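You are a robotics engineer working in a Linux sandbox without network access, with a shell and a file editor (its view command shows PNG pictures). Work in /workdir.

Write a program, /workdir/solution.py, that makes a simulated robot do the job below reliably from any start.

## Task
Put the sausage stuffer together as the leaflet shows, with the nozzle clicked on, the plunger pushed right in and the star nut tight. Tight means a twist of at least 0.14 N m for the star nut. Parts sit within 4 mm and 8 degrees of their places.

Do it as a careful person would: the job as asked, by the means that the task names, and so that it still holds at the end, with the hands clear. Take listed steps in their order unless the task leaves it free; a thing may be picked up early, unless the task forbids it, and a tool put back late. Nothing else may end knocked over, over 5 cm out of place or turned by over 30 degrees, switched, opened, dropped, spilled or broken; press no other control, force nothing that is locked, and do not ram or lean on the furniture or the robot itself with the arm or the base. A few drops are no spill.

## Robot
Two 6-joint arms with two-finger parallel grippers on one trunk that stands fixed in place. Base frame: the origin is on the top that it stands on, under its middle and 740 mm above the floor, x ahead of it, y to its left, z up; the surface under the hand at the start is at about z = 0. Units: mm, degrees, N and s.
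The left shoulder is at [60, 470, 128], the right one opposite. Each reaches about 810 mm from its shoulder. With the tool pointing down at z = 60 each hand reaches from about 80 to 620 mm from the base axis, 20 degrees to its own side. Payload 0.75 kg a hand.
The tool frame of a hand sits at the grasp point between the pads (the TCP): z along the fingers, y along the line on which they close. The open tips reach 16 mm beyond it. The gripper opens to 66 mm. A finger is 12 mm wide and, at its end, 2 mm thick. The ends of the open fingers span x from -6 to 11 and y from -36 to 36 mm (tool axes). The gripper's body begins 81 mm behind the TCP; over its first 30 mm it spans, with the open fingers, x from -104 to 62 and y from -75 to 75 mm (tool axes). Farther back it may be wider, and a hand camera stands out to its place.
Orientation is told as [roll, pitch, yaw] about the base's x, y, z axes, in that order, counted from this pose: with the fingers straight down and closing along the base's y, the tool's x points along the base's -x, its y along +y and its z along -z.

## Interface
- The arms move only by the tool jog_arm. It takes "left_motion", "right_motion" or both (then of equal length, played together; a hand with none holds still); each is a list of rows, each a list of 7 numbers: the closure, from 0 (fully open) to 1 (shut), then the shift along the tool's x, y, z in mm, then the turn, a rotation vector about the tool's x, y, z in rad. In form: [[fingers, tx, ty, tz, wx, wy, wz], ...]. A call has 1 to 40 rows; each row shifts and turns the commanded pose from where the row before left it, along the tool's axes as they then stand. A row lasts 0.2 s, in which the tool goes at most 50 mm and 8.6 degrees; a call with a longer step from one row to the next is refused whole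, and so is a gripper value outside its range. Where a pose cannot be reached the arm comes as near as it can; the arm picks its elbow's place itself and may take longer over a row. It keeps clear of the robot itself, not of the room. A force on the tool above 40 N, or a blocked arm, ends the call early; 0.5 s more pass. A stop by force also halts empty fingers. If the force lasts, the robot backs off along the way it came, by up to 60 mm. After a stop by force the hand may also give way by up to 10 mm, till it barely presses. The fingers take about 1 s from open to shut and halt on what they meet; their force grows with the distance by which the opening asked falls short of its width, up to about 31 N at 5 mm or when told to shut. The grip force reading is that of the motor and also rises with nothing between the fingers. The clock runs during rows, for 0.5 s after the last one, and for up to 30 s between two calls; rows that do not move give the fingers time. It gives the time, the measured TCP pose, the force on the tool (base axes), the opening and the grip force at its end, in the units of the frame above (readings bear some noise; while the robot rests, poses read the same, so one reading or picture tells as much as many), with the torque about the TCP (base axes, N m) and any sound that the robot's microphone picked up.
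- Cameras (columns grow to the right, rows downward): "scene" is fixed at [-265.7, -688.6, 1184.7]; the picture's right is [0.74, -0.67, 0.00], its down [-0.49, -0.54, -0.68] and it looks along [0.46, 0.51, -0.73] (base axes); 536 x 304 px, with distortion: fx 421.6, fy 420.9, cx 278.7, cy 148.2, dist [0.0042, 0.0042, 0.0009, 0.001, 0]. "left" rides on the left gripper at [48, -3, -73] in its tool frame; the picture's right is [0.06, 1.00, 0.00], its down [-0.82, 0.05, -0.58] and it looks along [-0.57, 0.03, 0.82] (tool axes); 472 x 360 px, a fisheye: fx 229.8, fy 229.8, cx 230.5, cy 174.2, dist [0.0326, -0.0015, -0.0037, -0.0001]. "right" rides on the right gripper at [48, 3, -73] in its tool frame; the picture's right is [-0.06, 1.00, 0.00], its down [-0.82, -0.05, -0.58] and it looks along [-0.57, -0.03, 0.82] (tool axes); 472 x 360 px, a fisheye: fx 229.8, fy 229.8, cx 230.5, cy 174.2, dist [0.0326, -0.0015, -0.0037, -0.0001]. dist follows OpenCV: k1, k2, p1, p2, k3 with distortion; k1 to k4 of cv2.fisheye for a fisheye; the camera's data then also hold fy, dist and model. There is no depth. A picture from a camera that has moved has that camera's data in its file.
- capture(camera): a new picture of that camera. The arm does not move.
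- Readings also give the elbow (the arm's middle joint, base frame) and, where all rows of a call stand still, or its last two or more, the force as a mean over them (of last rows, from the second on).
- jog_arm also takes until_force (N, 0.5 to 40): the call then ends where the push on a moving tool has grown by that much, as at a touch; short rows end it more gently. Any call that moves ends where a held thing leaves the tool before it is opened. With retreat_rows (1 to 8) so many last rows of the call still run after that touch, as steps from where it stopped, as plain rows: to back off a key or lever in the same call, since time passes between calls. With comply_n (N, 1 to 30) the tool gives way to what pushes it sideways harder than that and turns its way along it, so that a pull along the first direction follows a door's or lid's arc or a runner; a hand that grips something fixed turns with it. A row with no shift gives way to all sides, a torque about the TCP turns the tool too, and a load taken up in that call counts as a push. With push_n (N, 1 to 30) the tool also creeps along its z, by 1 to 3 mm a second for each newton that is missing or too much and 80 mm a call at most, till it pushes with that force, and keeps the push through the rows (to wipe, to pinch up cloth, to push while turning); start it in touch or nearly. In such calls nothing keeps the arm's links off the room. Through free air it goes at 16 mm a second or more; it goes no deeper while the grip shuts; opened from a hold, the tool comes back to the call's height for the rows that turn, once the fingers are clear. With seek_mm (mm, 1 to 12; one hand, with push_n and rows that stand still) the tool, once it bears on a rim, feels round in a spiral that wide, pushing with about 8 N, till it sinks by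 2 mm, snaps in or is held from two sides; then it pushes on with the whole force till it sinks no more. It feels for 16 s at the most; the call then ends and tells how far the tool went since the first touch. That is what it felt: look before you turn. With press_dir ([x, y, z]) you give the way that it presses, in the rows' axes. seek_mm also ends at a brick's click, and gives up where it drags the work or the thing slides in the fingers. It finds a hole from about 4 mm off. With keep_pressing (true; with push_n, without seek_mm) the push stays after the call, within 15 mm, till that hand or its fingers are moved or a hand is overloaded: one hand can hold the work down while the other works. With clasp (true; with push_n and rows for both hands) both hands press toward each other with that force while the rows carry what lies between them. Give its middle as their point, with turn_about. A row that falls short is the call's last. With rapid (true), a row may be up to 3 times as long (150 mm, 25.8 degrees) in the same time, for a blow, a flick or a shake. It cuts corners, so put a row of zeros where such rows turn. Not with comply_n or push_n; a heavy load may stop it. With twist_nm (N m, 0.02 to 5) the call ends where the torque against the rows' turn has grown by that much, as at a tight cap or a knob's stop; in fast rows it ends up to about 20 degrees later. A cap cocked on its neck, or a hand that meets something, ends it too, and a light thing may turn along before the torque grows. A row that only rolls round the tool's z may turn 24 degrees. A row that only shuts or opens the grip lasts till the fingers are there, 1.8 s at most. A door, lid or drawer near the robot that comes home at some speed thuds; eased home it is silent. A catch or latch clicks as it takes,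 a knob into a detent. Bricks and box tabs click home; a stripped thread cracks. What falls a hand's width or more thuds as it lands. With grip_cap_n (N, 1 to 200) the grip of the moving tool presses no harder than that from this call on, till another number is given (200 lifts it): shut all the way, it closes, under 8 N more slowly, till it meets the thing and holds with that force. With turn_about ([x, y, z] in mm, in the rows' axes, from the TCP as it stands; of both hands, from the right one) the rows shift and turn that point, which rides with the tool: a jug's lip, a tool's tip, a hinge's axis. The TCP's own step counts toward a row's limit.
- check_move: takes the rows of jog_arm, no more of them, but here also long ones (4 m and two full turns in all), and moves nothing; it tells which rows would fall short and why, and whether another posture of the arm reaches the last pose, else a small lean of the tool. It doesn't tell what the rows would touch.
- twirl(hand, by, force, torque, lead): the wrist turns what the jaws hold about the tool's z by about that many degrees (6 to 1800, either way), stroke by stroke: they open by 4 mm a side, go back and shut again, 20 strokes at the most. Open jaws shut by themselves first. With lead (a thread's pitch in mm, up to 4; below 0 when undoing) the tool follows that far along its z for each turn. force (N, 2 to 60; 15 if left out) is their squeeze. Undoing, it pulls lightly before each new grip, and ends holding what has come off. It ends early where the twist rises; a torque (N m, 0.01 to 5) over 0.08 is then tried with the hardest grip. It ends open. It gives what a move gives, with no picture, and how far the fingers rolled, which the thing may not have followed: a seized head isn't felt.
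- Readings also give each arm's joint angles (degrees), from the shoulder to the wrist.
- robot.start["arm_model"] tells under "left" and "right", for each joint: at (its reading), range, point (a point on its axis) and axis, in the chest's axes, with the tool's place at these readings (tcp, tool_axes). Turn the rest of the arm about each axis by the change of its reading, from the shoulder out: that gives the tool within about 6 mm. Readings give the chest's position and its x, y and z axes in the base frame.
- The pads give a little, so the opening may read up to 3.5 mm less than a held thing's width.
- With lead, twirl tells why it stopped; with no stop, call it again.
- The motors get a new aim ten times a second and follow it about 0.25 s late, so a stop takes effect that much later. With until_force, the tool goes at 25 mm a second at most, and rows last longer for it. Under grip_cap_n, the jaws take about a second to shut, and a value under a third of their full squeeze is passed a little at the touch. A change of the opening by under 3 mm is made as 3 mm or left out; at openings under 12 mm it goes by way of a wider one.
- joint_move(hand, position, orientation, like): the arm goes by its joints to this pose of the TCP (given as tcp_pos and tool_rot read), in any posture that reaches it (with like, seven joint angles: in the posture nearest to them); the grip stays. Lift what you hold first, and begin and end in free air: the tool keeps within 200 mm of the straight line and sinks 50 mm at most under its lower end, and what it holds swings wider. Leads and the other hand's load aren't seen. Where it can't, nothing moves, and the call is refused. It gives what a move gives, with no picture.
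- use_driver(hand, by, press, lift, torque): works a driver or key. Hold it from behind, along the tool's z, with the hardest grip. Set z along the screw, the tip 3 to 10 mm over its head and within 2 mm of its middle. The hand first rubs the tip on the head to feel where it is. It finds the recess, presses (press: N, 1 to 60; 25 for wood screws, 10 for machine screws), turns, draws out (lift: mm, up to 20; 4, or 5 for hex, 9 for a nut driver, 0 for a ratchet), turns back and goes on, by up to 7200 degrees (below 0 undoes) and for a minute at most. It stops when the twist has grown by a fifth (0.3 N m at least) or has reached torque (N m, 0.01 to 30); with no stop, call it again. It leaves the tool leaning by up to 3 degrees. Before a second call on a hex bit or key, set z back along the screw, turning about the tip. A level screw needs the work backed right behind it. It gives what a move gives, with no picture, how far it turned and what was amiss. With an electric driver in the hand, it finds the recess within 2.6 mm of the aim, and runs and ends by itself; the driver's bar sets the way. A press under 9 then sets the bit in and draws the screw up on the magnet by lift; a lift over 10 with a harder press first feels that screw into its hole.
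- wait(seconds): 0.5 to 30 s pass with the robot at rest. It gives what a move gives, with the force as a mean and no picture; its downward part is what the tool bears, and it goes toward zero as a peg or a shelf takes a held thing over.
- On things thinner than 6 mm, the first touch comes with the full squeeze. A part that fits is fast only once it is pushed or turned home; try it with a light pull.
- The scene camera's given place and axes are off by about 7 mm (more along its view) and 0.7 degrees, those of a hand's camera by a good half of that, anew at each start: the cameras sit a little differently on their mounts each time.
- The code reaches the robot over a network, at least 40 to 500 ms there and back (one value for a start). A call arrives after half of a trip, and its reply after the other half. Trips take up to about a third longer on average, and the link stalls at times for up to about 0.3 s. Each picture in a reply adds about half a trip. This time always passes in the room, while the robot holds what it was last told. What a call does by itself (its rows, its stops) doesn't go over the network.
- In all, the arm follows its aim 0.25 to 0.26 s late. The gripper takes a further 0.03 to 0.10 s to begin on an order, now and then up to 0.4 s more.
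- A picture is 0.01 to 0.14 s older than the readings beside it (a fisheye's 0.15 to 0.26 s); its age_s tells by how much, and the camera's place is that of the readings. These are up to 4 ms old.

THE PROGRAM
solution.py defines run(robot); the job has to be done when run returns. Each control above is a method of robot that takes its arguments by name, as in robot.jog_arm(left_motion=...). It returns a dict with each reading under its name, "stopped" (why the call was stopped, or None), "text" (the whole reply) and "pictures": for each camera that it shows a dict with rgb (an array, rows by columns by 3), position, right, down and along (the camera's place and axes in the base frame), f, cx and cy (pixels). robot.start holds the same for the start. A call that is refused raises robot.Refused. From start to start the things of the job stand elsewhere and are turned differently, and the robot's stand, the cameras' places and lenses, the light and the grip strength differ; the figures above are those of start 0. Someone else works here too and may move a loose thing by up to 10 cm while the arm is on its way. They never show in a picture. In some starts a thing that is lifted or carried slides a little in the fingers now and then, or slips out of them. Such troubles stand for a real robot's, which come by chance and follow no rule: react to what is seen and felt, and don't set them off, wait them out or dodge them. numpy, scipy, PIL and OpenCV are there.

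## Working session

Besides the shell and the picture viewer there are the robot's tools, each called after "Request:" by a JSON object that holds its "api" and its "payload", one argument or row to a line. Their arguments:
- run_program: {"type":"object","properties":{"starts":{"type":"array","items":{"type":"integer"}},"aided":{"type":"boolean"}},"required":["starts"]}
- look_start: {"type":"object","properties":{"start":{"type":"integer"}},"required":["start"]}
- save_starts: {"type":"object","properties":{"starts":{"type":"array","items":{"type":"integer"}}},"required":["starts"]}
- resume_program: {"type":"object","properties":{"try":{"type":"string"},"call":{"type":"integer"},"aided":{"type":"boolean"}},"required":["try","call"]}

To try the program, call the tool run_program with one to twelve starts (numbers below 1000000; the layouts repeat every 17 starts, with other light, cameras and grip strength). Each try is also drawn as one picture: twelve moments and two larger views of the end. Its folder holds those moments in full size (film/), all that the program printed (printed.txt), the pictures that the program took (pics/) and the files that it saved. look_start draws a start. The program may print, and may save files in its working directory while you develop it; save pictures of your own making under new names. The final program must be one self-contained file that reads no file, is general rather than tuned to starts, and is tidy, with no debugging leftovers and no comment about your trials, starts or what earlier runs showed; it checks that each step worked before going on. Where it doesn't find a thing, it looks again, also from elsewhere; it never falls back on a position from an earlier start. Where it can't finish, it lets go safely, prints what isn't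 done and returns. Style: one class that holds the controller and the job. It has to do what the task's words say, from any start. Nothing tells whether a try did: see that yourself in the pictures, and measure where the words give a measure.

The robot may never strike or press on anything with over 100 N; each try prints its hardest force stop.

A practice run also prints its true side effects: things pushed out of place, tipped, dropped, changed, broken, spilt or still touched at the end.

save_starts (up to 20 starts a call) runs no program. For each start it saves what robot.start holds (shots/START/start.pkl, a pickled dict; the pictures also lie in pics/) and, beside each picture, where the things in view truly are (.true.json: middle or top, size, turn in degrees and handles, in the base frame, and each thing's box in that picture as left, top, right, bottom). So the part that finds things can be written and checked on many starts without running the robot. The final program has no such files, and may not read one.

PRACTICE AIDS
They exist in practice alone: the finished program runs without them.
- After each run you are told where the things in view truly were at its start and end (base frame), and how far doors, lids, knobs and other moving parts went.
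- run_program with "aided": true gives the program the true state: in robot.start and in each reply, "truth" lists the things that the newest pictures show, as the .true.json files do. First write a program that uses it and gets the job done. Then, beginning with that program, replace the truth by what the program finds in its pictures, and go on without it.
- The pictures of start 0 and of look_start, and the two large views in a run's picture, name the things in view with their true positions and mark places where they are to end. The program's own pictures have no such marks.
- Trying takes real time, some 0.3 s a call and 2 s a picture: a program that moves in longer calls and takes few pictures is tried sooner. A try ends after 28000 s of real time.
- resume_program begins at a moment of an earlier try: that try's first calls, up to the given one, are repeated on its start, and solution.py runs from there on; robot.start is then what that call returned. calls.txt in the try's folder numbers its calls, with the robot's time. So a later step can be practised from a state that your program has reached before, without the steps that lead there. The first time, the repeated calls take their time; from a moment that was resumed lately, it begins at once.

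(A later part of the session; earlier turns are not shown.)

```bash
cd /workdir; grep -n "INJECT drop plunger" runs/068_start56/dbg.txt; awk '/INJECT drop plunger/{f=1} f' runs/068_start56/dbg.txt | grep -v "stops so far" | cut -c1-220 | head -120
```

```text
510:Setback INJECT drop plunger [344.4 -39.5 130.5] []
Setback INJECT drop plunger [344.4 -39.5 130.5] []
Setback while putting the plunger in: the held thing left the tool
1185s [625] aim 0 20 293.24
1185s [625] route right [20]
  base#136 right sup 0.76 w 246 [ 0.4 -0.2  0.3  0.1 -0.1  0. ]
  located#136 s0.78 w151 l0.83 [338.2 -86.5  29. ] ypr -95.9 -7.8 -2.5 plunger
1189s [628] aim 0 20 298.03
1189s [628] route right [20]
  base#137 right sup 0.76 w 255 [ 0.5  0.1  0.5  0.1 -0.1 -0. ]
  located#137 s0.71 w127 l0.82 [338.5 -87.1  36.9] ypr -96.1 -2.5 -1.7 plunger
1194s [631] aim 0 20 270.47
1194s [631] route right [20]
  base#138 right sup 0.78 w 288 [ 0.6 -0.5  1.1  0.  -0.  -0.1]
1200s [634] aim 0 40 255.61
1200s [634] route right [20]
  base#139 right sup 0.75 w 173 [-0.5  0.2 -0.6  0.2  0.2  0.1]
1205s [637] aim 0 40 274.4
1205s [637] route right [20]
  base#140 right sup 0.79 w 147 [0.7 0.4 0.6 0.1 0.1 0.1]
   aloft [338.7 -88.8  29.6] 0.75 347.29 0.8
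  aloft#138,139,140 s0.75 w347 l0.80 [338.7 -88.8  29.6] ypr -96.0 -10.6 2.4 plunger
1212s [640] aim 0 20 168.03
1212s [640] route right [20]
  base#141 right sup 0.73 w 140 [ 0.5  0.9  0.   0.4  0.3 -0.2]
1231s [643] aim 0 20 162.8
1231s [643] route right [20]
  base#142 right sup 0.84 w 58 [ 1.   1.9  1.   0.3  0.5 -0.1]
   pins [[0.13, 0.0], [0.61, 90.0], [0.12, -90.0]]
  attitude#141,142 s0.61 w0 l0.00 [338.3 -88.4  30.8] ypr -96.2 -9.8 79.6 plunger 86.57
1236s [646] roll left 0 [-5, 0, 5, 10, 15, 20, 25, 30, 35]
1236s [646] aim 0 30 407.78
1236s [646] route right [20]
  base#143 right sup 0.76 w 79 [ 0.8  2.1  0.9  0.1  0.  -0.1]
1243s [649] aim 0 20 373.39
1243s [649] route right [20]
  base#144 right sup 0.85 w 3 [ 0.5  1.3  0.2  0.1 -0.  -0.1]
1246s [652] relay 0.9 9 [ 170.  -245.    23.5    0.     0.   180. ] [ 16.1   0.    7.1   0.  155.    0. ]
1246s [652] plan 0.11 [ 16.1   0.    7.1   0.  155.    0. ] [ 16.1   0.    7.1   0.  155.    0. ]
1251s [653] route right [20]
  spot#145 s0.74 w71 l1.00 [339.2 -86.1  30.8] ypr -96.1 -10.2 -3.4 plunger
1258s [656] replan 0.12 [ 16.1   0.    7.1   0.  155.    0. ] [ 16.1   0.    7.1   0.  155.    0. ]
  spot#146 s0.74 w88 l0.94 [338.7 -88.5  29.4] ypr -96.1 -10.5 -3.5 plunger
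  spot#147 s0.69 w86 l0.59 [338.5 -89.2  28.2] ypr -96.0 -10.3 -2.2 plunger
1271s [666] shut 14.8 33.3 [-0.6 -0.4  0.4  0.6 -0.4  0.1]
   [667] TEXT stopped in row 7 (right hand): the held thing left the tool; the commanded pose is now the measured one ['stopped in row 7 (right hand): the held thing left the tool; the commanded pose is now the measured 
Setback while putting the plunger in: stopped in row 7 (right hand): the held thing left the tool; the commanded pose is now the measured one
1283s [673] aim 0 20 293.98
1283s [673] route right [20]
  base#148 right sup 0.76 w 254 [ 0.5  0.2  0.3  0.  -0.1 -0.1]
  located#148 s0.77 w111 l0.84 [332.4 -91.6  32.1] ypr -95.7 -7.2 -0.3 plunger
1293s [677] aim 0 20 271.65
1293s [677] route right [20]
  base#149 right sup 0.77 w 289 [ 0.7 -0.7  0.7 -0.2 -0.1 -0. ]
1299s [680] aim 0 40 276.68
1299s [680] route right [20]
  base#150 right sup 0.73 w 94 [ 0.6 -0.2 -0.4 -0.  -0.1  0. ]
1304s [683] aim 0 40 249.79
1304s [683] route right [20]
  base#151 right sup 0.82 w 147 [1.1 0.3 1.1 0.1 0.1 0.1]
   aloft [333.1 -92.3  29.6] 0.83 380.54 0.74
  aloft#149,150,151 s0.83 w380 l0.74 [333.1 -92.3  29.6] ypr -95.6 -10.3 9.0 plunger
1311s [686] aim 0 20 173.57
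1311s [686] route right [20]
  base#152 right sup 0.75 w 109 [ 0.7  0.3 -0.3  0.   0.1  0.2]
1331s [689] aim 0 20 181.21
1331s [689] route right [20]
  base#153 right sup 0.78 w 102 [ 0.6  0.9 -0.6  0.2 -0.1 -0. ]
   pins [[0.04, 0.0], [0.56, 90.0], [0.13, -90.0]]
  attitude#152,153 s0.56 w0 l0.00 [332.9 -91.3  29.1] ypr -95.7 -10.6 78.1 plunger 95.24
1335s [692] roll right 180 [-10, -5, 0, 5, 10, 15, 20, 25, 30, 35]
1335s [692] aim 0 20 382.7
1335s [692] route right [20]
  base#154 right sup 0.73 w 148 [ 1.3  2.5  1.7  0.4  0.2 -0.3]
1340s [695] aim 0 20 391.99
1340s [695] route right [20]
  base#155 right sup 0.76 w 54 [ 0.7  2.6  0.8  0.2  0.1 -0.3]
1343s [698] relay 1.25 9 [ 305.  -425.    23.5   -0.    -0.  -135. ] [ 16.7   0.    6.9   0.  160.    0. ]
1343s [698] plan 0.0 [ 16.7   0.    6.9   0.  160.    0. ] [ 16.7   0.    6.9   0.  160.    0. ]
1348s [699] route right [20]
  spot#156 s0.76 w109 l1.00 [332.9 -87.8  28.7] ypr -95.5 -10.5 2.3 plunger
1356s [702] replan 0.0 [ 16.7   0.    6.9   0.  160.    0. ] [ 16.7   0.    6.9   0.  160.    0. ]
  spot#157 s0.76 w93 l0.99 [333.1 -87.3  28.8] ypr -95.6 -10.8 2.3 plunger
  spot#158 s0.72 w95 l0.84 [332.8 -87.2  28.5] ypr -95.6 -10.7 2.3 plunger
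1378s [724] shut 14.8 33.3 [-0.5 -0.3  1.5 -0.1 -0.1 -0.2]
  gauge#159 s0.57 w52 l0.00 [331.2 -89.2  84.1] ypr -94.8 -10.3 2.0 plunger 14.8 [ 0.8 -0.   1.   0.1  0.   0.1]
  gauge9#159 s0.60 w54 l0.00 [330.7 -93.4  83. ] ypr -94.8 -10.7 1.1 plunger 1 [ 5.1 -0.1  0.7 -0.8  0.4  0.1]
1382s [727] route right [20]
  base#160 right sup 0.00 w 0 [0. 0. 0. 0. 0. 0.]
  gauge#160 s0.62 w55 l0.00 [ 304.6 -424.    90.1] ypr -135.0 0.0 -0.4 plunger 14.8 [ 1.1  0.5 -0.6 -0.1 -1.   0.2]
  gauge9#160 s0.63 w57 l0.00 [ 302.4 -426.3   90.1] ypr -135.1 -0.3 0.5 plunger 1 [ 4.4  0.6 -0.6  0.8 -0.7  0.2]
1390s [731] bring [-0.3  0.6  1.8 -0.1  0.3 -0.1] [-0.3  0.6  1.8] [0.9, 0.5, 1.3]
1392s [732] bring [ 0.7  1.7 -0.   0.2  0.1  0. ] [ 0.7  1.7 -0. ] [0.6, -0.5, 1.0]
1393s [733]   sink [-0.9  0.2 -1.7] 0.87 [0.9, 0.1, 1.4]
1394s [734]   sink [-1.9 -0.8 -5.9] 0.65 [-1.1, 0.8, 1.5]
1395s [735]   sink [-2.  -0.9 -7.6] 0.87 [0.1, -0.3, 2.6]
1395s [735] laid [ 2.7  0.9 -0.6 -0.4 -1.2 -0.1]
1402s [739] aim 0 10 283.98
1402s [739] route right [20]
  base#161 right sup 0.88 w 14 [ 0.5  0.1 -1.  -0.  -0.1 -0. ]
  located#161 s0.76 w112 l0.86 [ 300.5 -429.2   20.6] ypr -134.9 -2.2 0.2 plunger
1412s [743] aim 0 10 182.12
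1412s [743] route right [20]
  base#162 right sup 0.00 w 0 [0. 0. 0. 0. 0. 0.]
1417s [746] aim -15 10 157.51
1417s [746] route right [20]
  base#163 right sup 0.00 w 0 [0. 0. 0. 0. 0. 0.]
   pins [[0.03, 0.0], [0.53, 90.0], [0.14, -90.0]]
  attitude#162,163 s0.53 w0 l0.00 [ 300.4 -431.7   21.7] ypr -135.0 -2.9 84.1 plunger 95.1
1420s [749] roll right 180 [-45, -40, -35, -30, -25, -20, -15, -10, -5, 0, 5, 10, 15, 20, 25, 30, 35, 40, 45]
1420s [749] rolling 45 [-45, -40, -35, -30, -25, -20, -15, -10, -5, 0, 5, 10, 15, 20, 25, 30, 35, 40, 45] [ 375.4 -369.8   35.6]
1422s [750] route right [12, 18]
  spot#164 s0.78 w106 l0.89 [ 298.9 -428.    19.1] ypr -135.0 -4.7 84.6 plunger
  spot#165 s0.75 w129 l0.77 [ 298.8 -427.8   18.5] ypr -135.2 -4.8 84.4 plunger
  spot#166 s0.78 w159 l0.43 [ 299.  -428.    17.8] ypr -135.2 -4.8 84.5 plunger
1444s [769] shut 46.8 32.1 [-0.5 -0.1 -0.3  0.  -0.  -0.1]
1452s [772]   sink [-1.7  0.  -2.3] 0.34 [-5.1, 0.3, 0.2]
1453s [773]   sink [-2.5 -0.2 -4.8] 0.42 [-3.6, 0.2, 0.0]
1454s [774]   sink [-3.3 -0.1 -7.4] 0.53 [-0.8, -0.8, 0.6]
1455s [775]   sink [ -3.9  -0.1 -10. ] 0.64 [-1.5, 0.0, 0.9]
1456s [776]   sink [ -4.9  -0.2 -13.4] 0.53 [-2.4, -0.7, 0.2]
```

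```bash
cd /workdir; cat src/h_job.py
```

```text
    # ------------------------------------------------------------ the job

    def seat(self, name):
        """Where a part belongs; the lever's place goes with the plunger's pin."""
        base = self.places["base"]
        if name == "lever":
            return base @ lever_seat(apply(inv(base) @ self.places["plunger"], PIN))
        return base @ SEATS[name]

    def sits(self, name, views, doubt, mm, degrees):
        """Measures a part, and tells whether it sits in its place within so many mm and degrees."""
        shows = self.measure(name, views, doubt)
        miss = inv(self.seat(name)) @ self.places[name]
        axes = {"plunger": [X, Z], "nut": [Z]}.get(name, [X])
        return shows and np.linalg.norm(miss[:3, 3]) < mm and max(angle(miss[:3, :3] @ axis, axis) for axis in axes) < degrees

    def look_over(self, name, hand):
        """Views of a part's place from two sides."""
        target = self.seat(name)[:3, 3]
        return [self.look(hand, target, 230, heading(target - SHOULDER[hand]) + swing, 35) for swing in (-35, 35)]

    def check(self, name, views, doubt, mm=3.0, degrees=4.0):
        """Makes sure that a part sits in its place; in doubt, it is looked at again."""
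        if not (self.sits(name, views, doubt, mm, degrees) or self.sits(name, self.look_over(name, views[0].hand), 4 * doubt, mm, degrees)):
            raise Setback(f"the {name} does not sit in its place")

    def fit_barrel(self):
        """Lowers the barrel with the front cradle between its collar and its shoulder."""
        hand, seat = "left", self.seat("barrel")
        arm, neck = self.arms[hand], (-57, 0, 0)
        self.fetch("barrel", hand, [seat, shift(z=60) @ seat])
        seat = self.seat("barrel")
        self.travel(hand, seat @ shift(5, 0, 72) @ inv(arm.grip))
        self.orient(hand)
        self.bring(hand, seat @ shift(5, 0, 55), within=(1.5, 3))
        self.bring(hand, seat @ shift(2, 0, 31), neck)
        self.orient(hand)
        arm.touching = True
        # The shoulder feels along the cradle till the collar is past its top, then leaves it to clear the slot's floor.
        self.glide(hand, seat @ shift(-2, 0, 30) @ inv(arm.grip), speed=5)
        self.note("down", dd(self.held(hand, seat)), self.reading[hand + "_force"])
        self.sink(hand, apply(arm.grip, neck), seat[2, 3] + 21, 3, -2 * seat[:3, 0])
        self.orient(hand)
        self.note("down", dd(self.held(hand, seat)), self.reading[hand + "_force"])
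        if apply(self.held(hand, seat), neck)[2] > 23:
            raise Setback("the barrel's collar rests on the cradle")
        for height in (19.5, 6):
            self.glide(hand, seat @ shift(1.2, 0, height) @ inv(arm.grip), speed=5)
            self.note("down", dd(self.held(hand, seat)), self.reading[hand + "_force"])
        for side in (-1, 1, -1):
            self.sink(hand, arm.grip[:3, 3], seat[2, 3] - 3, 3, 1.5 * side * seat[:3, 0])
            self.orient(hand)
            self.note("down", dd(self.held(hand, seat)), self.reading[hand + "_force"])
            if apply(self.held(hand, seat), neck)[2] < 2.2:
                self.release(hand)
                return self.check("barrel", self.orient(hand), spread(2, (0.1, 1.5, 1)), degrees=2.0)
        raise Setback("the barrel jams in the cradles")

    def fit_nozzle(self):
        """Pushes the nozzle on the barrel's outlet, harder and harder, till it clicks."""
        hand, seat = "left", self.seat("nozzle")
        arm, mouth = self.arms[hand], (42.5, 0, 0)
        if self.clicked and not arm.load:
            return
        self.fetch("nozzle", hand, [seat, seat @ shift(-30, 0, 30)])
        seat = self.seat("nozzle")
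        self.travel(hand, seat @ shift(-45, 0, 25) @ inv(arm.grip))
        self.orient(hand)
        self.bring(hand, seat @ shift(-26, 0, 0), mouth, (1, 1))
        self.orient(hand)
        self.bring(hand, seat @ shift(-19, 0, 0), mouth, (0.9, 0.9))
        arm.way_out, self.clicked = -35 * seat[:3, 0], False
        for depth in (16, 13, 10, 7):
            self.settle(hand, seat @ shift(-depth) @ inv(arm.grip), apply(arm.grip, mouth), (0.8, 0.8), tries=3, spare=np.inf)
            arm.touching = True
            self.note("enter", depth, dd(self.held(hand, seat)), self.reading[hand + "_force"])
        for force in (7, 11, 15, 18, 21, 24, 27, 30):
            depth, clicked = self.held(hand, seat)[0, 3], self.clicked
            self.press(hand, seat @ shift(min(depth + 2, 0)) @ inv(arm.grip), apply(arm.grip, mouth), force * seat[:3, 0] - force / 10 * Z)
            self.note("push", force, dd(self.held(hand, seat)), self.reading[hand + "_force"])
            along, *aside = apply(self.held(hand, seat), mouth) - mouth
            if clicked or force >= 11 and along < -10 or np.hypot(*aside) > 3.5:
                break
        if not self.clicked:
            raise Setback("the nozzle does not click on")
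        self.release(hand)

    def check_nozzle(self):
        seat = self.seat("nozzle")
        view = self.look("left", apply(seat, (45, 0, 0)), 190, heading(seat[:, 0]) + 50, 30)
        self.check("barrel", [view], spread(1.5, (0.1, 0.7, 0.7)), 4.0)
        self.check("nozzle", [view], spread(2.5, (0.1, 1.5, 1.5)), 3.5, 6.0)

    def fit_plunger(self):
        """Lays the plunger's rod in the guide and slides its head into the barrel, watched by the other hand."""
        hand, watcher, seat = "right", "left", self.seat("plunger")
        arm, head, entry = self.arms[hand], (-108, 0, 0), shift(133, 0, 0.2)
        self.fetch("plunger", hand, [seat @ entry @ shift(z=50), seat @ entry @ shift(-55)])
        self.mark("plungerheld")
        seat = self.seat("plunger")
        entry = seat @ entry
        self.travel(hand, entry @ shift(z=65) @ inv(arm.grip))
        self.orient(hand)
        self.bring(hand, entry @ shift(z=45), within=(1.5, 3))
        self.aim_at(watcher, apply(entry, (-100, 0, 0)), 210, heading(seat[:, 0]) + 70, 45)
        self.orient(hand, watcher)
        self.bring(hand, entry @ shift(z=18), (-68, 0, 0))
        self.sink(hand, apply(arm.grip, (-68, 0, 0)), seat[2, 3] + 4, 3)
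        arm.touching = False
        for _ in range(2):
            self.bring(hand, entry @ shift(*head) @ turn(Y, -1.5) @ inv(shift(*head)), head, (1.0, 1.0))
            self.orient(hand, watcher)
        # The head enters with the shoulder at rest, whose friction would make it jump.
        for depth in (2, 5, 8, 11, 14):
            self.settle(hand, entry @ shift(-depth) @ inv(arm.grip), apply(arm.grip, head), (0.8, 0.8), tries=3, spare=np.inf)
            arm.touching = depth > 4
            self.note("enter", depth, dd(self.held(hand, entry)), apply(self.held(hand, entry), head) - head, self.reading[hand + "_force"])
        for depth in (20, 29, 40):
            arm.way_out = seat[:3, 0] * depth
            self.glide(hand, entry @ shift(-depth) @ inv(arm.grip), speed=5)
            self.note("slide", depth, dd(self.held(hand, entry)), self.reading[hand + "_force"])
            if self.held(hand, entry)[0, 3] > 7 - depth:
                break
        self.orient(hand, watcher)
        self.note("in", dd(self.held(hand, entry)), self.reading[hand + "_force"])
        arm.way_out = -seat[:3, 0] * self.held(hand, entry)[0, 3]
        if self.held(hand, entry)[0, 3] > -28:
            raise Setback("the plunger's head catches on the barrel")
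        self.release(hand)

    def push_plunger(self):
        """Pushes the plunger right in, with the fingers against the end of its rod."""
        hand, seat = "right", self.seat("plunger")
        arm, pusher = self.arms[hand], upright((108, 0, -6), 180, 22) @ shift(1.3, 0, -16)
        out = (inv(seat) @ self.places["plunger"])[0, 3]
        self.travel(hand, seat @ shift(out + 15, 0, 45) @ pusher)
        self.measure("plunger", self.orient(hand), SLIDING)
        out = max((inv(seat) @ self.places["plunger"])[0, 3], 1)
        self.fingers(hand, 6)
        self.glide(hand, seat @ shift(out + 10) @ pusher, speed=12)
        self.settle(hand, seat @ shift(out + 10) @ pusher, TIP, (1.5, 1.5))
        for depth in np.linspace(out, 1, int(out / 25) + 2):
            self.glide(hand, seat @ shift(depth) @ pusher, speed=8)
            self.places["plunger"] = seat @ shift(depth)
            self.note("shove", depth, dd(inv(seat) @ self.tool(hand) @ inv(pusher)), self.reading[hand + "_force"])
        arm.touching = True
        for force in (4, 8):
            self.press(hand, seat @ shift(-1) @ pusher, TIP, -force * seat[:3, 0])
            self.note("shove", force, dd(inv(seat) @ self.tool(hand) @ inv(pusher)), self.reading[hand + "_force"])
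        self.press(hand, self.tool(hand), TIP, np.zeros(3))
        arm.touching = False
        self.glide(hand, seat @ shift(15) @ pusher, speed=10)
        self.glide(hand, seat @ shift(15, 0, 45) @ pusher, speed=15)
        self.fingers(hand, OPENING)
        self.check("plunger", self.orient(hand), SLIDING, 3.0, 6.0)

    def onto_stud(self, hand, seat, mouth):
        """Lines the mouth of the held part's hole up over the stud, by the cameras of both hands, and sinks it on.

        A part that lands on the stud's tip slides outward, so the aim lies a little inward.
        """
        arm, tip = self.arms[hand], apply(self.places["base"], STUD)
        axes = turn(Z, heading(tip - SHOULDER[hand]))[:3, :3]
        asides = [(-0.6, 0, 0), (-0.6, 0, 0), (-1.8, 0, 0), (-0.6, 1.3, 0), (-0.6, -1.3, 0), (0.7, 0, 0)]
        for aside in asides[:1] + list(self.chance.permutation(asides[1:])) if self.wary else asides:
            aim = tip + axes @ aside
            hover = shift(*aim - apply(seat, mouth)) @ seat
            for height, within in ((10, (1, 2)), (4, (0.4, 1.5)), (4, (0.3, 1.5)), (4, (0.3, 1.5))):
                self.bring(hand, shift(z=height) @ hover, mouth, within)
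                self.orient(hand, OTHER[hand])
                miss = apply(self.tool(hand) @ arm.grip, mouth) - aim
                self.note("over", miss)
                if np.hypot(*miss[:2]) < 0.7 and 1 < miss[2] < 7:
                    break
            ends = []
            for force in (0, 2.5, -2.5, 2.5, -2.5):    # on the stud, it does not yield to a push from either side
                self.sink(hand, apply(arm.grip, mouth), tip[2] - 7, 2, force * axes[:, 1])
                ends.append(apply(self.tool(hand) @ arm.grip, mouth)[:2])
                self.note("wig", force, apply(self.tool(hand) @ arm.grip, mouth) - tip)
                caught = len(ends) > 2 and np.linalg.norm(ends[-1] - ends[-2]) < 2.5
                if caught:
                    break
            self.sink(hand, apply(arm.grip, mouth), tip[2] - 7, 2)
            self.orient(hand, OTHER[hand])
            miss = apply(self.tool(hand) @ arm.grip, mouth) - tip
            self.note("on", miss)
            if caught and miss[2] < -3 and np.hypot(*miss[:2]) < 3:
                return
            arm.touching = False
            self.glide(hand, shift(z=12) @ self.tool(hand), speed=8)
        raise Setback(f"the {arm.load} does not go on the stud")

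    def fit_lever(self):
        """Sinks the lever's hole on the stud, then its slot on the plunger's pin."""
        goals = [shift(z=height) @ self.seat("lever") for height in (0, 50)]
        hand = "right" if any(option.cost < 1.5 for option in self.holds("lever", "right", goals)) else "left"
        arm, watcher, stud = self.arms[hand], OTHER[hand], apply(self.places["base"], STUD)
        if self.wary and not self.arms[watcher].load:    # the pin may have been shifted
            self.measure("plunger", self.look_over("plunger", watcher), SLIDING)
        self.fetch("lever", hand, goals)
        self.mark("leverheld")
        seat = self.seat("lever")
        self.travel(hand, shift(z=65) @ seat @ inv(arm.grip))
        self.orient(hand)
        self.bring(hand, shift(z=40) @ seat, HOLE, (1.5, 3))
        self.aim_at(watcher, stud, 190, slant=50)
        self.orient(hand, watcher)
        self.onto_stud(hand, seat @ turn(Y, -2), HOLE)
        for force in (0, 2.5, -2.5, 2.5):    # eased from side to side, the slot finds the pin
            if self.held(hand, seat)[2, 3] > 4:
                self.sink(hand, arm.grip[:3, 3], seat[2, 3] + 1, 3, force * seat[:3, 1])
        self.orient(hand, watcher)
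        self.note("down", dd(self.held(hand, seat)), self.reading[hand + "_force"])
        if self.held(hand, seat)[2, 3] > 12:
            raise Setback("the lever does not go down on the pin")
        self.release(hand, 34)
        self.check("lever", self.orient(hand, watcher), TIPPING, 14.0, 10.5)

    def check_lever(self):
        """Makes sure that lever and plunger are in place. If the plunger has been drawn out, the lever pushes it back."""
        views = self.look_over("lever", "right")
        home = self.sits("plunger", views, SLIDING, 2.3, 6.0)
        self.check("lever", views, TIPPING, 10.0, 10.5)
        if home:
            return
        plans = [(hand, self.plan_grip("lever", hand, self.holds("lever", hand))) for hand in SIDE]
        if not any(plan for _, plan in plans):
            raise Setback("the lever is out of reach")
        hand, plan = min(plans, key=lambda entry: entry[1].cost if entry[1] else np.inf)
        self.hover("lever", hand, plan.tool)
        self.grasp("lever", hand, plan.take, PARTS["lever"].gape, PARTS["lever"].width)
        base = self.places["base"]
        self.places.update(plunger=base @ SEATS["plunger"], lever=base @ SEATS["lever"])
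        for force in (4, 7):
            self.press(hand, self.places["lever"] @ plan.take, TIP, -force * self.places["lever"][:3, 1])
        self.press(hand, self.tool(hand), TIP, np.zeros(3))
        self.fingers(hand, 34)
        self.withdraw(hand)
        self.check("plunger", self.look_over("lever", "right"), SLIDING, 3.5, 6.0)

    def nut_plan(self):
        """The hand that is nearer to the stud, the nut's seat as it faces that hand, and the ends of a stroke."""
        middle = self.seat("nut")[:3, 3]
        hand = min(SIDE, key=lambda hand: np.linalg.norm(middle - SHOULDER[hand]))
        seat = shift(*middle) @ turn(Z, heading(middle - SHOULDER[hand]))
        return hand, seat, [shift(z=15) @ seat @ turn(Z, side * SWING) for side in (1, -1)]

    def clear_nut(self):
        """Gets the nut to the side of the hand that is to turn it, before the other parts bar the way."""
        hand, _, ends = self.nut_plan()
        holds = self.holds("nut", hand, ends)
        later = [(SHAPES[name], self.places["base"] @ SEATS[name]) for name in ("nozzle", "plunger", "lever")]
        self.empty_hands()
        for _ in range(4):
            self.find("nut")
            if SIDE[hand] * self.places["nut"][1, 3] > 140 and self.plan_grip("nut", hand, holds, later):
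                return
            self.move_aside("nut", hand, holds, later)
        raise Setback("the nut finds no place to wait")

    def start_nut(self):
        """Sinks the nut on the stud and gives it a first turn."""
        hand, seat, ends = self.nut_plan()
        arm, watcher, stud = self.arms[hand], OTHER[hand], apply(self.places["base"], STUD)
        self.fetch("nut", hand, ends)
        self.mark("nutheld")
        seat = seat @ turn(Z, -20 * SIDE[hand])
        self.travel(hand, shift(z=60) @ seat @ inv(arm.grip))
        self.orient(hand)
        self.bring(hand, shift(z=35) @ seat, HUB, (1.5, 3))
        self.aim_at(watcher, stud, 190, heading(-seat[:, 0]) - 35 * SIDE[hand], 60)
        self.orient(hand, watcher)
        self.onto_stud(hand, seat, HUB)
        self.glide(hand, frame(ends[1][:3, :3], (self.tool(hand) @ arm.grip)[:3, 3]) @ inv(arm.grip), speed=15, point=arm.grip[:3, 3])
        self.release(hand, 44)
        self.check("nut", self.orient(hand, watcher), spread((2, 2, 3), (2, 2, 20)), 11.0, 8.0)

    def tighten_nut(self):
        """Turns the nut down stroke by stroke, till its twist is well beyond what the arm's own friction shows."""
        hand, seat, ends = self.nut_plan()
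        arm, hold = self.arms[hand], self.holds("nut", hand, ends)[0].hold

        def tool_at(swing):
            return frame(seat[:3, :3], self.places["nut"][:3, 3]) @ turn(Z, swing) @ hold

        def swing_to(swing):
            self.glide(hand, tool_at(swing), speed=21, point=inv(hold)[:3, 3])
            return self.reading[hand + "_torque"][2]

        self.travel(hand, shift(z=45) @ tool_at(SWING))
        self.spot("nut", hand, spread(3, (0.3, 0.3, 20)))
        swing_to(SWING)
        idle, twists = swing_to(-SWING), [0.0]
        for stroke in range(50):
            self.fingers(hand, 44)
            arm.touching = False
            swing_to(SWING)
            if stroke % 3 == 0:
                self.spot("nut", hand, spread(1.5, (0.3, 0.3, 20)))
            self.settle(hand, tool_at(SWING), TIP, (1.5, 2), tries=5)
            self.fingers(hand, 0)
            arm.touching = True
            down = self.places["nut"][2, 3] < seat[2, 3] + 2.5
            twists.append(0.0)
            for swing in np.linspace(SWING, -SWING, 9 if down else 2)[1:]:
                twists[-1] = max(twists[-1], swing_to(swing) - idle)
                if twists[-1] > FIRM:
                    break
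            self.note("stroke", stroke, twists[-1], idle, self.places["nut"][2, 3] - seat[2, 3], self.reading[hand + "_grip_width"])
            if down and min(twists[-2:]) > TIGHT + 0.06:
                break
        self.fingers(hand, 44)
        self.withdraw(hand)
        if twists[-1] < TIGHT:
            raise Setback("the nut does not come tight")
        self.check("nut", self.orient(hand), spread(2, (1, 1, 20)), 4.0)

    def run(self):
        steps = ((self.find_base, "finding the base"), (self.survey, "finding the parts"),
                 (self.fit_barrel, "seating the barrel"), (self.clear_nut, "moving the nut aside"),
                 (self.fit_nozzle, "clicking the nozzle on"), (self.check_nozzle, "checking the nozzle"),
                 (self.fit_plunger, "putting the plunger in"), (self.push_plunger, "pushing the plunger right in"),
                 (self.fit_lever, "putting the lever on"), (self.check_lever, "checking lever and plunger"),
                 (self.start_nut, "starting the nut"), (self.tighten_nut, "tightening the nut"),
                 (self.check_nozzle, "checking the nozzle again"), (self.check_lever, "checking lever and plunger again"))
        for index, (step, what) in enumerate(steps):
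            if index < getattr(self, "done", 0): continue  # self.note(
            if not self.attempt(step, what):
                print("Not done:", ", ".join(what for _, what in steps[index:]))
                break
            self.done = index + 1  # self.note(
            self.mark(step.__name__ + "2" * (index > 11))
        else:
            print("The stuffer is put together.")
        self.attempt(self.finish, "clearing the hands")

    def attempt(self, step, what):
        """Does a step, again after each setback, and tells whether it worked in the end."""
        for count in range(ATTEMPTS):
            self.wary = count > 0
            try:
                if count:
                    self.recover()
                if count and count % 2 == 0:    # a fresh grip may do better
                    self.empty_hands()
                step()
                return True
            except (Setback, self.robot.Refused) as setback:
                print(f"Setback while {what}: {setback}")
        return False

    def recover(self):
        """Takes stock of what the hands still hold, and brings them out into free air."""
        for hand, arm in self.arms.items():
            if arm.load and not self.gripping(hand):
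                self.places[arm.load], arm.load = self.tool(hand) @ arm.grip, None
            if not arm.load:
                self.fingers(hand, min(max(self.reading[hand + "_grip_width"] + 12, 40), OPENING))
            elif arm.way_out is not None:
                self.glide(hand, shift(*arm.way_out) @ self.tool(hand), speed=5)
            self.withdraw(hand)

    def finish(self):
        """Lays down whatever is still held and parks both hands."""
        if any(arm.load or arm.touching for arm in self.arms.values()):
            self.recover()
            self.empty_hands()
        for hand in SIDE:
            self.park(hand)


def run(robot):
    Assembler(robot).run()
```

```bash
cd /workdir; awk '/1456s \[776\]/{f=1} f' runs/068_start56/dbg.txt | grep -v "stops so far" | cut -c1-220 | head -70
```

```text
1456s [776]   sink [ -4.9  -0.2 -13.4] 0.53 [-2.4, -0.7, 0.2]
1456s [777]   sink [ -5.4   0.1 -14.8] 0.58 [-3.1, -0.3, 4.9]
1464s [782] aim 0 10 311.18
1464s [782] route right [20]
  base#167 right sup 0.81 w 28 [ 1.8  2.7 -0.3  0.3 -0.2  0. ]
  located#167 s0.84 w144 l0.82 [ 284.9 -425.4   22.1] ypr -137.4 -0.6 2.2 plunger
1468s [785] aim 0 10 285.59
1468s [785] route right [20]
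  base#168 right sup 0.00 w 0 [0. 0. 0. 0. 0. 0.]
1473s [788] aim 0 40 251.39
1473s [788] route right [20]
  base#169 right sup 0.95 w 2 [ 1.7  3.9 -0.5 -0.1  0.  -0.4]
1478s [791] aim 0 40 289.94
1478s [791] route right [20]
  base#170 right sup 0.73 w 122 [-0.   3.4  3.2  0.1  0.2 -0.2]
   aloft [ 283.9 -427.6   20. ] 0.83 376.45 0.77
  aloft#168,169,170 s0.83 w376 l0.77 [ 283.9 -427.6   20. ] ypr -137.1 -4.3 7.7 plunger
1484s [794] aim -15 10 171.07
1484s [794] route right [20]
  base#171 right sup 0.00 w 0 [0. 0. 0. 0. 0. 0.]
1506s [797] aim -30 0 168.32
1506s [797] route right [20]
  base#172 right sup 0.00 w 0 [0. 0. 0. 0. 0. 0.]
   pins [[0.72, 0.0], [0.08, 90.0], [0.12, -90.0]]
  attitude#171,172 s0.72 w0 l0.00 [ 285.8 -427.7   19.7] ypr -137.3 -4.1 5.9 plunger 7.14
1509s [800] aim 0 20 335.16
1509s [800] route right [20]
  base#173 right sup 0.80 w 206 [ 1.1 -0.6  0.3  0.  -0.2  0. ]
1515s [803] aim 0 20 353.76
1515s [803] route right [20]
  base#174 right sup 0.85 w 10 [-0.8  0.8 -0.2  0.6 -0.1  0.5]
1520s [806] route right [20]
1522s [807] aim 0 20 316.65
1522s [807] route left [20]
  base#175 left sup 0.89 w 110 [-0.3  1.  -0.4  0.1  0.  -0. ]
1525s [810] aim 0 20 333.74
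1525s [810] route left [20]
  base#176 left sup 0.72 w 89 [-1.  -0.6 -1.1 -0.1  0.1 -0. ]
1529s [813] aim 0 20 319.75
1529s [813] route left [20]
  base#177 left sup 0.78 w 180 [ 0.4 -0.4  0.1 -0.  -0.2  0. ]
1533s [816] plunger [ 281.8 -428.6   14.6] -137.82 0.8
1533s [816] lever [ 420.8 -192.2    9.3] 88.97 0.96
1533s [816] nut [ 285.  -351.2    7.4] 14.34 0.89
Setback while putting the plunger in: the plunger lies out of reach
1546s [822] route left [20]
1550s [823] aim 0 10 311.94
1550s [823] route right [20]
  base#178 right sup 0.79 w 27 [ 1.6  2.6 -1.1  0.6 -0.4  0. ]
  located#178 s0.84 w112 l0.83 [ 285.  -425.9   19.1] ypr -137.3 -4.3 2.0 plunger
1554s [826] aim 0 10 174.08
1554s [826] route right [20]
  base#179 right sup 0.00 w 0 [0. 0. 0. 0. 0. 0.]
1559s [829] aim -30 0 164.73
1559s [829] route right [20]
  base#180 right sup 0.00 w 0 [0. 0. 0. 0. 0. 0.]
   pins [[0.7, 0.0], [0.07, 90.0], [0.13, -90.0]]
  attitude#179,180 s0.70 w0 l0.00 [ 285.8 -427.6   19.8] ypr -137.3 -3.9 6.8 plunger 7.84
1562s [832] aim 0 20 346.81
1562s [832] route right [20]
  base#181 right sup 0.79 w 256 [ 0.7 -0.4  0.   0.  -0.1  0.1]
1568s [835] aim 0 20 325.91
1568s [835] route right [20]
  base#182 right sup 0.00 w 0 [0. 0. 0. 0. 0. 0.]
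1573s [838] route right [20]
1575s [839] aim 0 20 316.92
1575s [839] route left [20]
  base#183 left sup 0.88 w 111 [-0.4  0.8 -0.5  0.1  0.1  0. ]
1578s [842] aim 0 20 337.49
1578s [842] route left [20]
```

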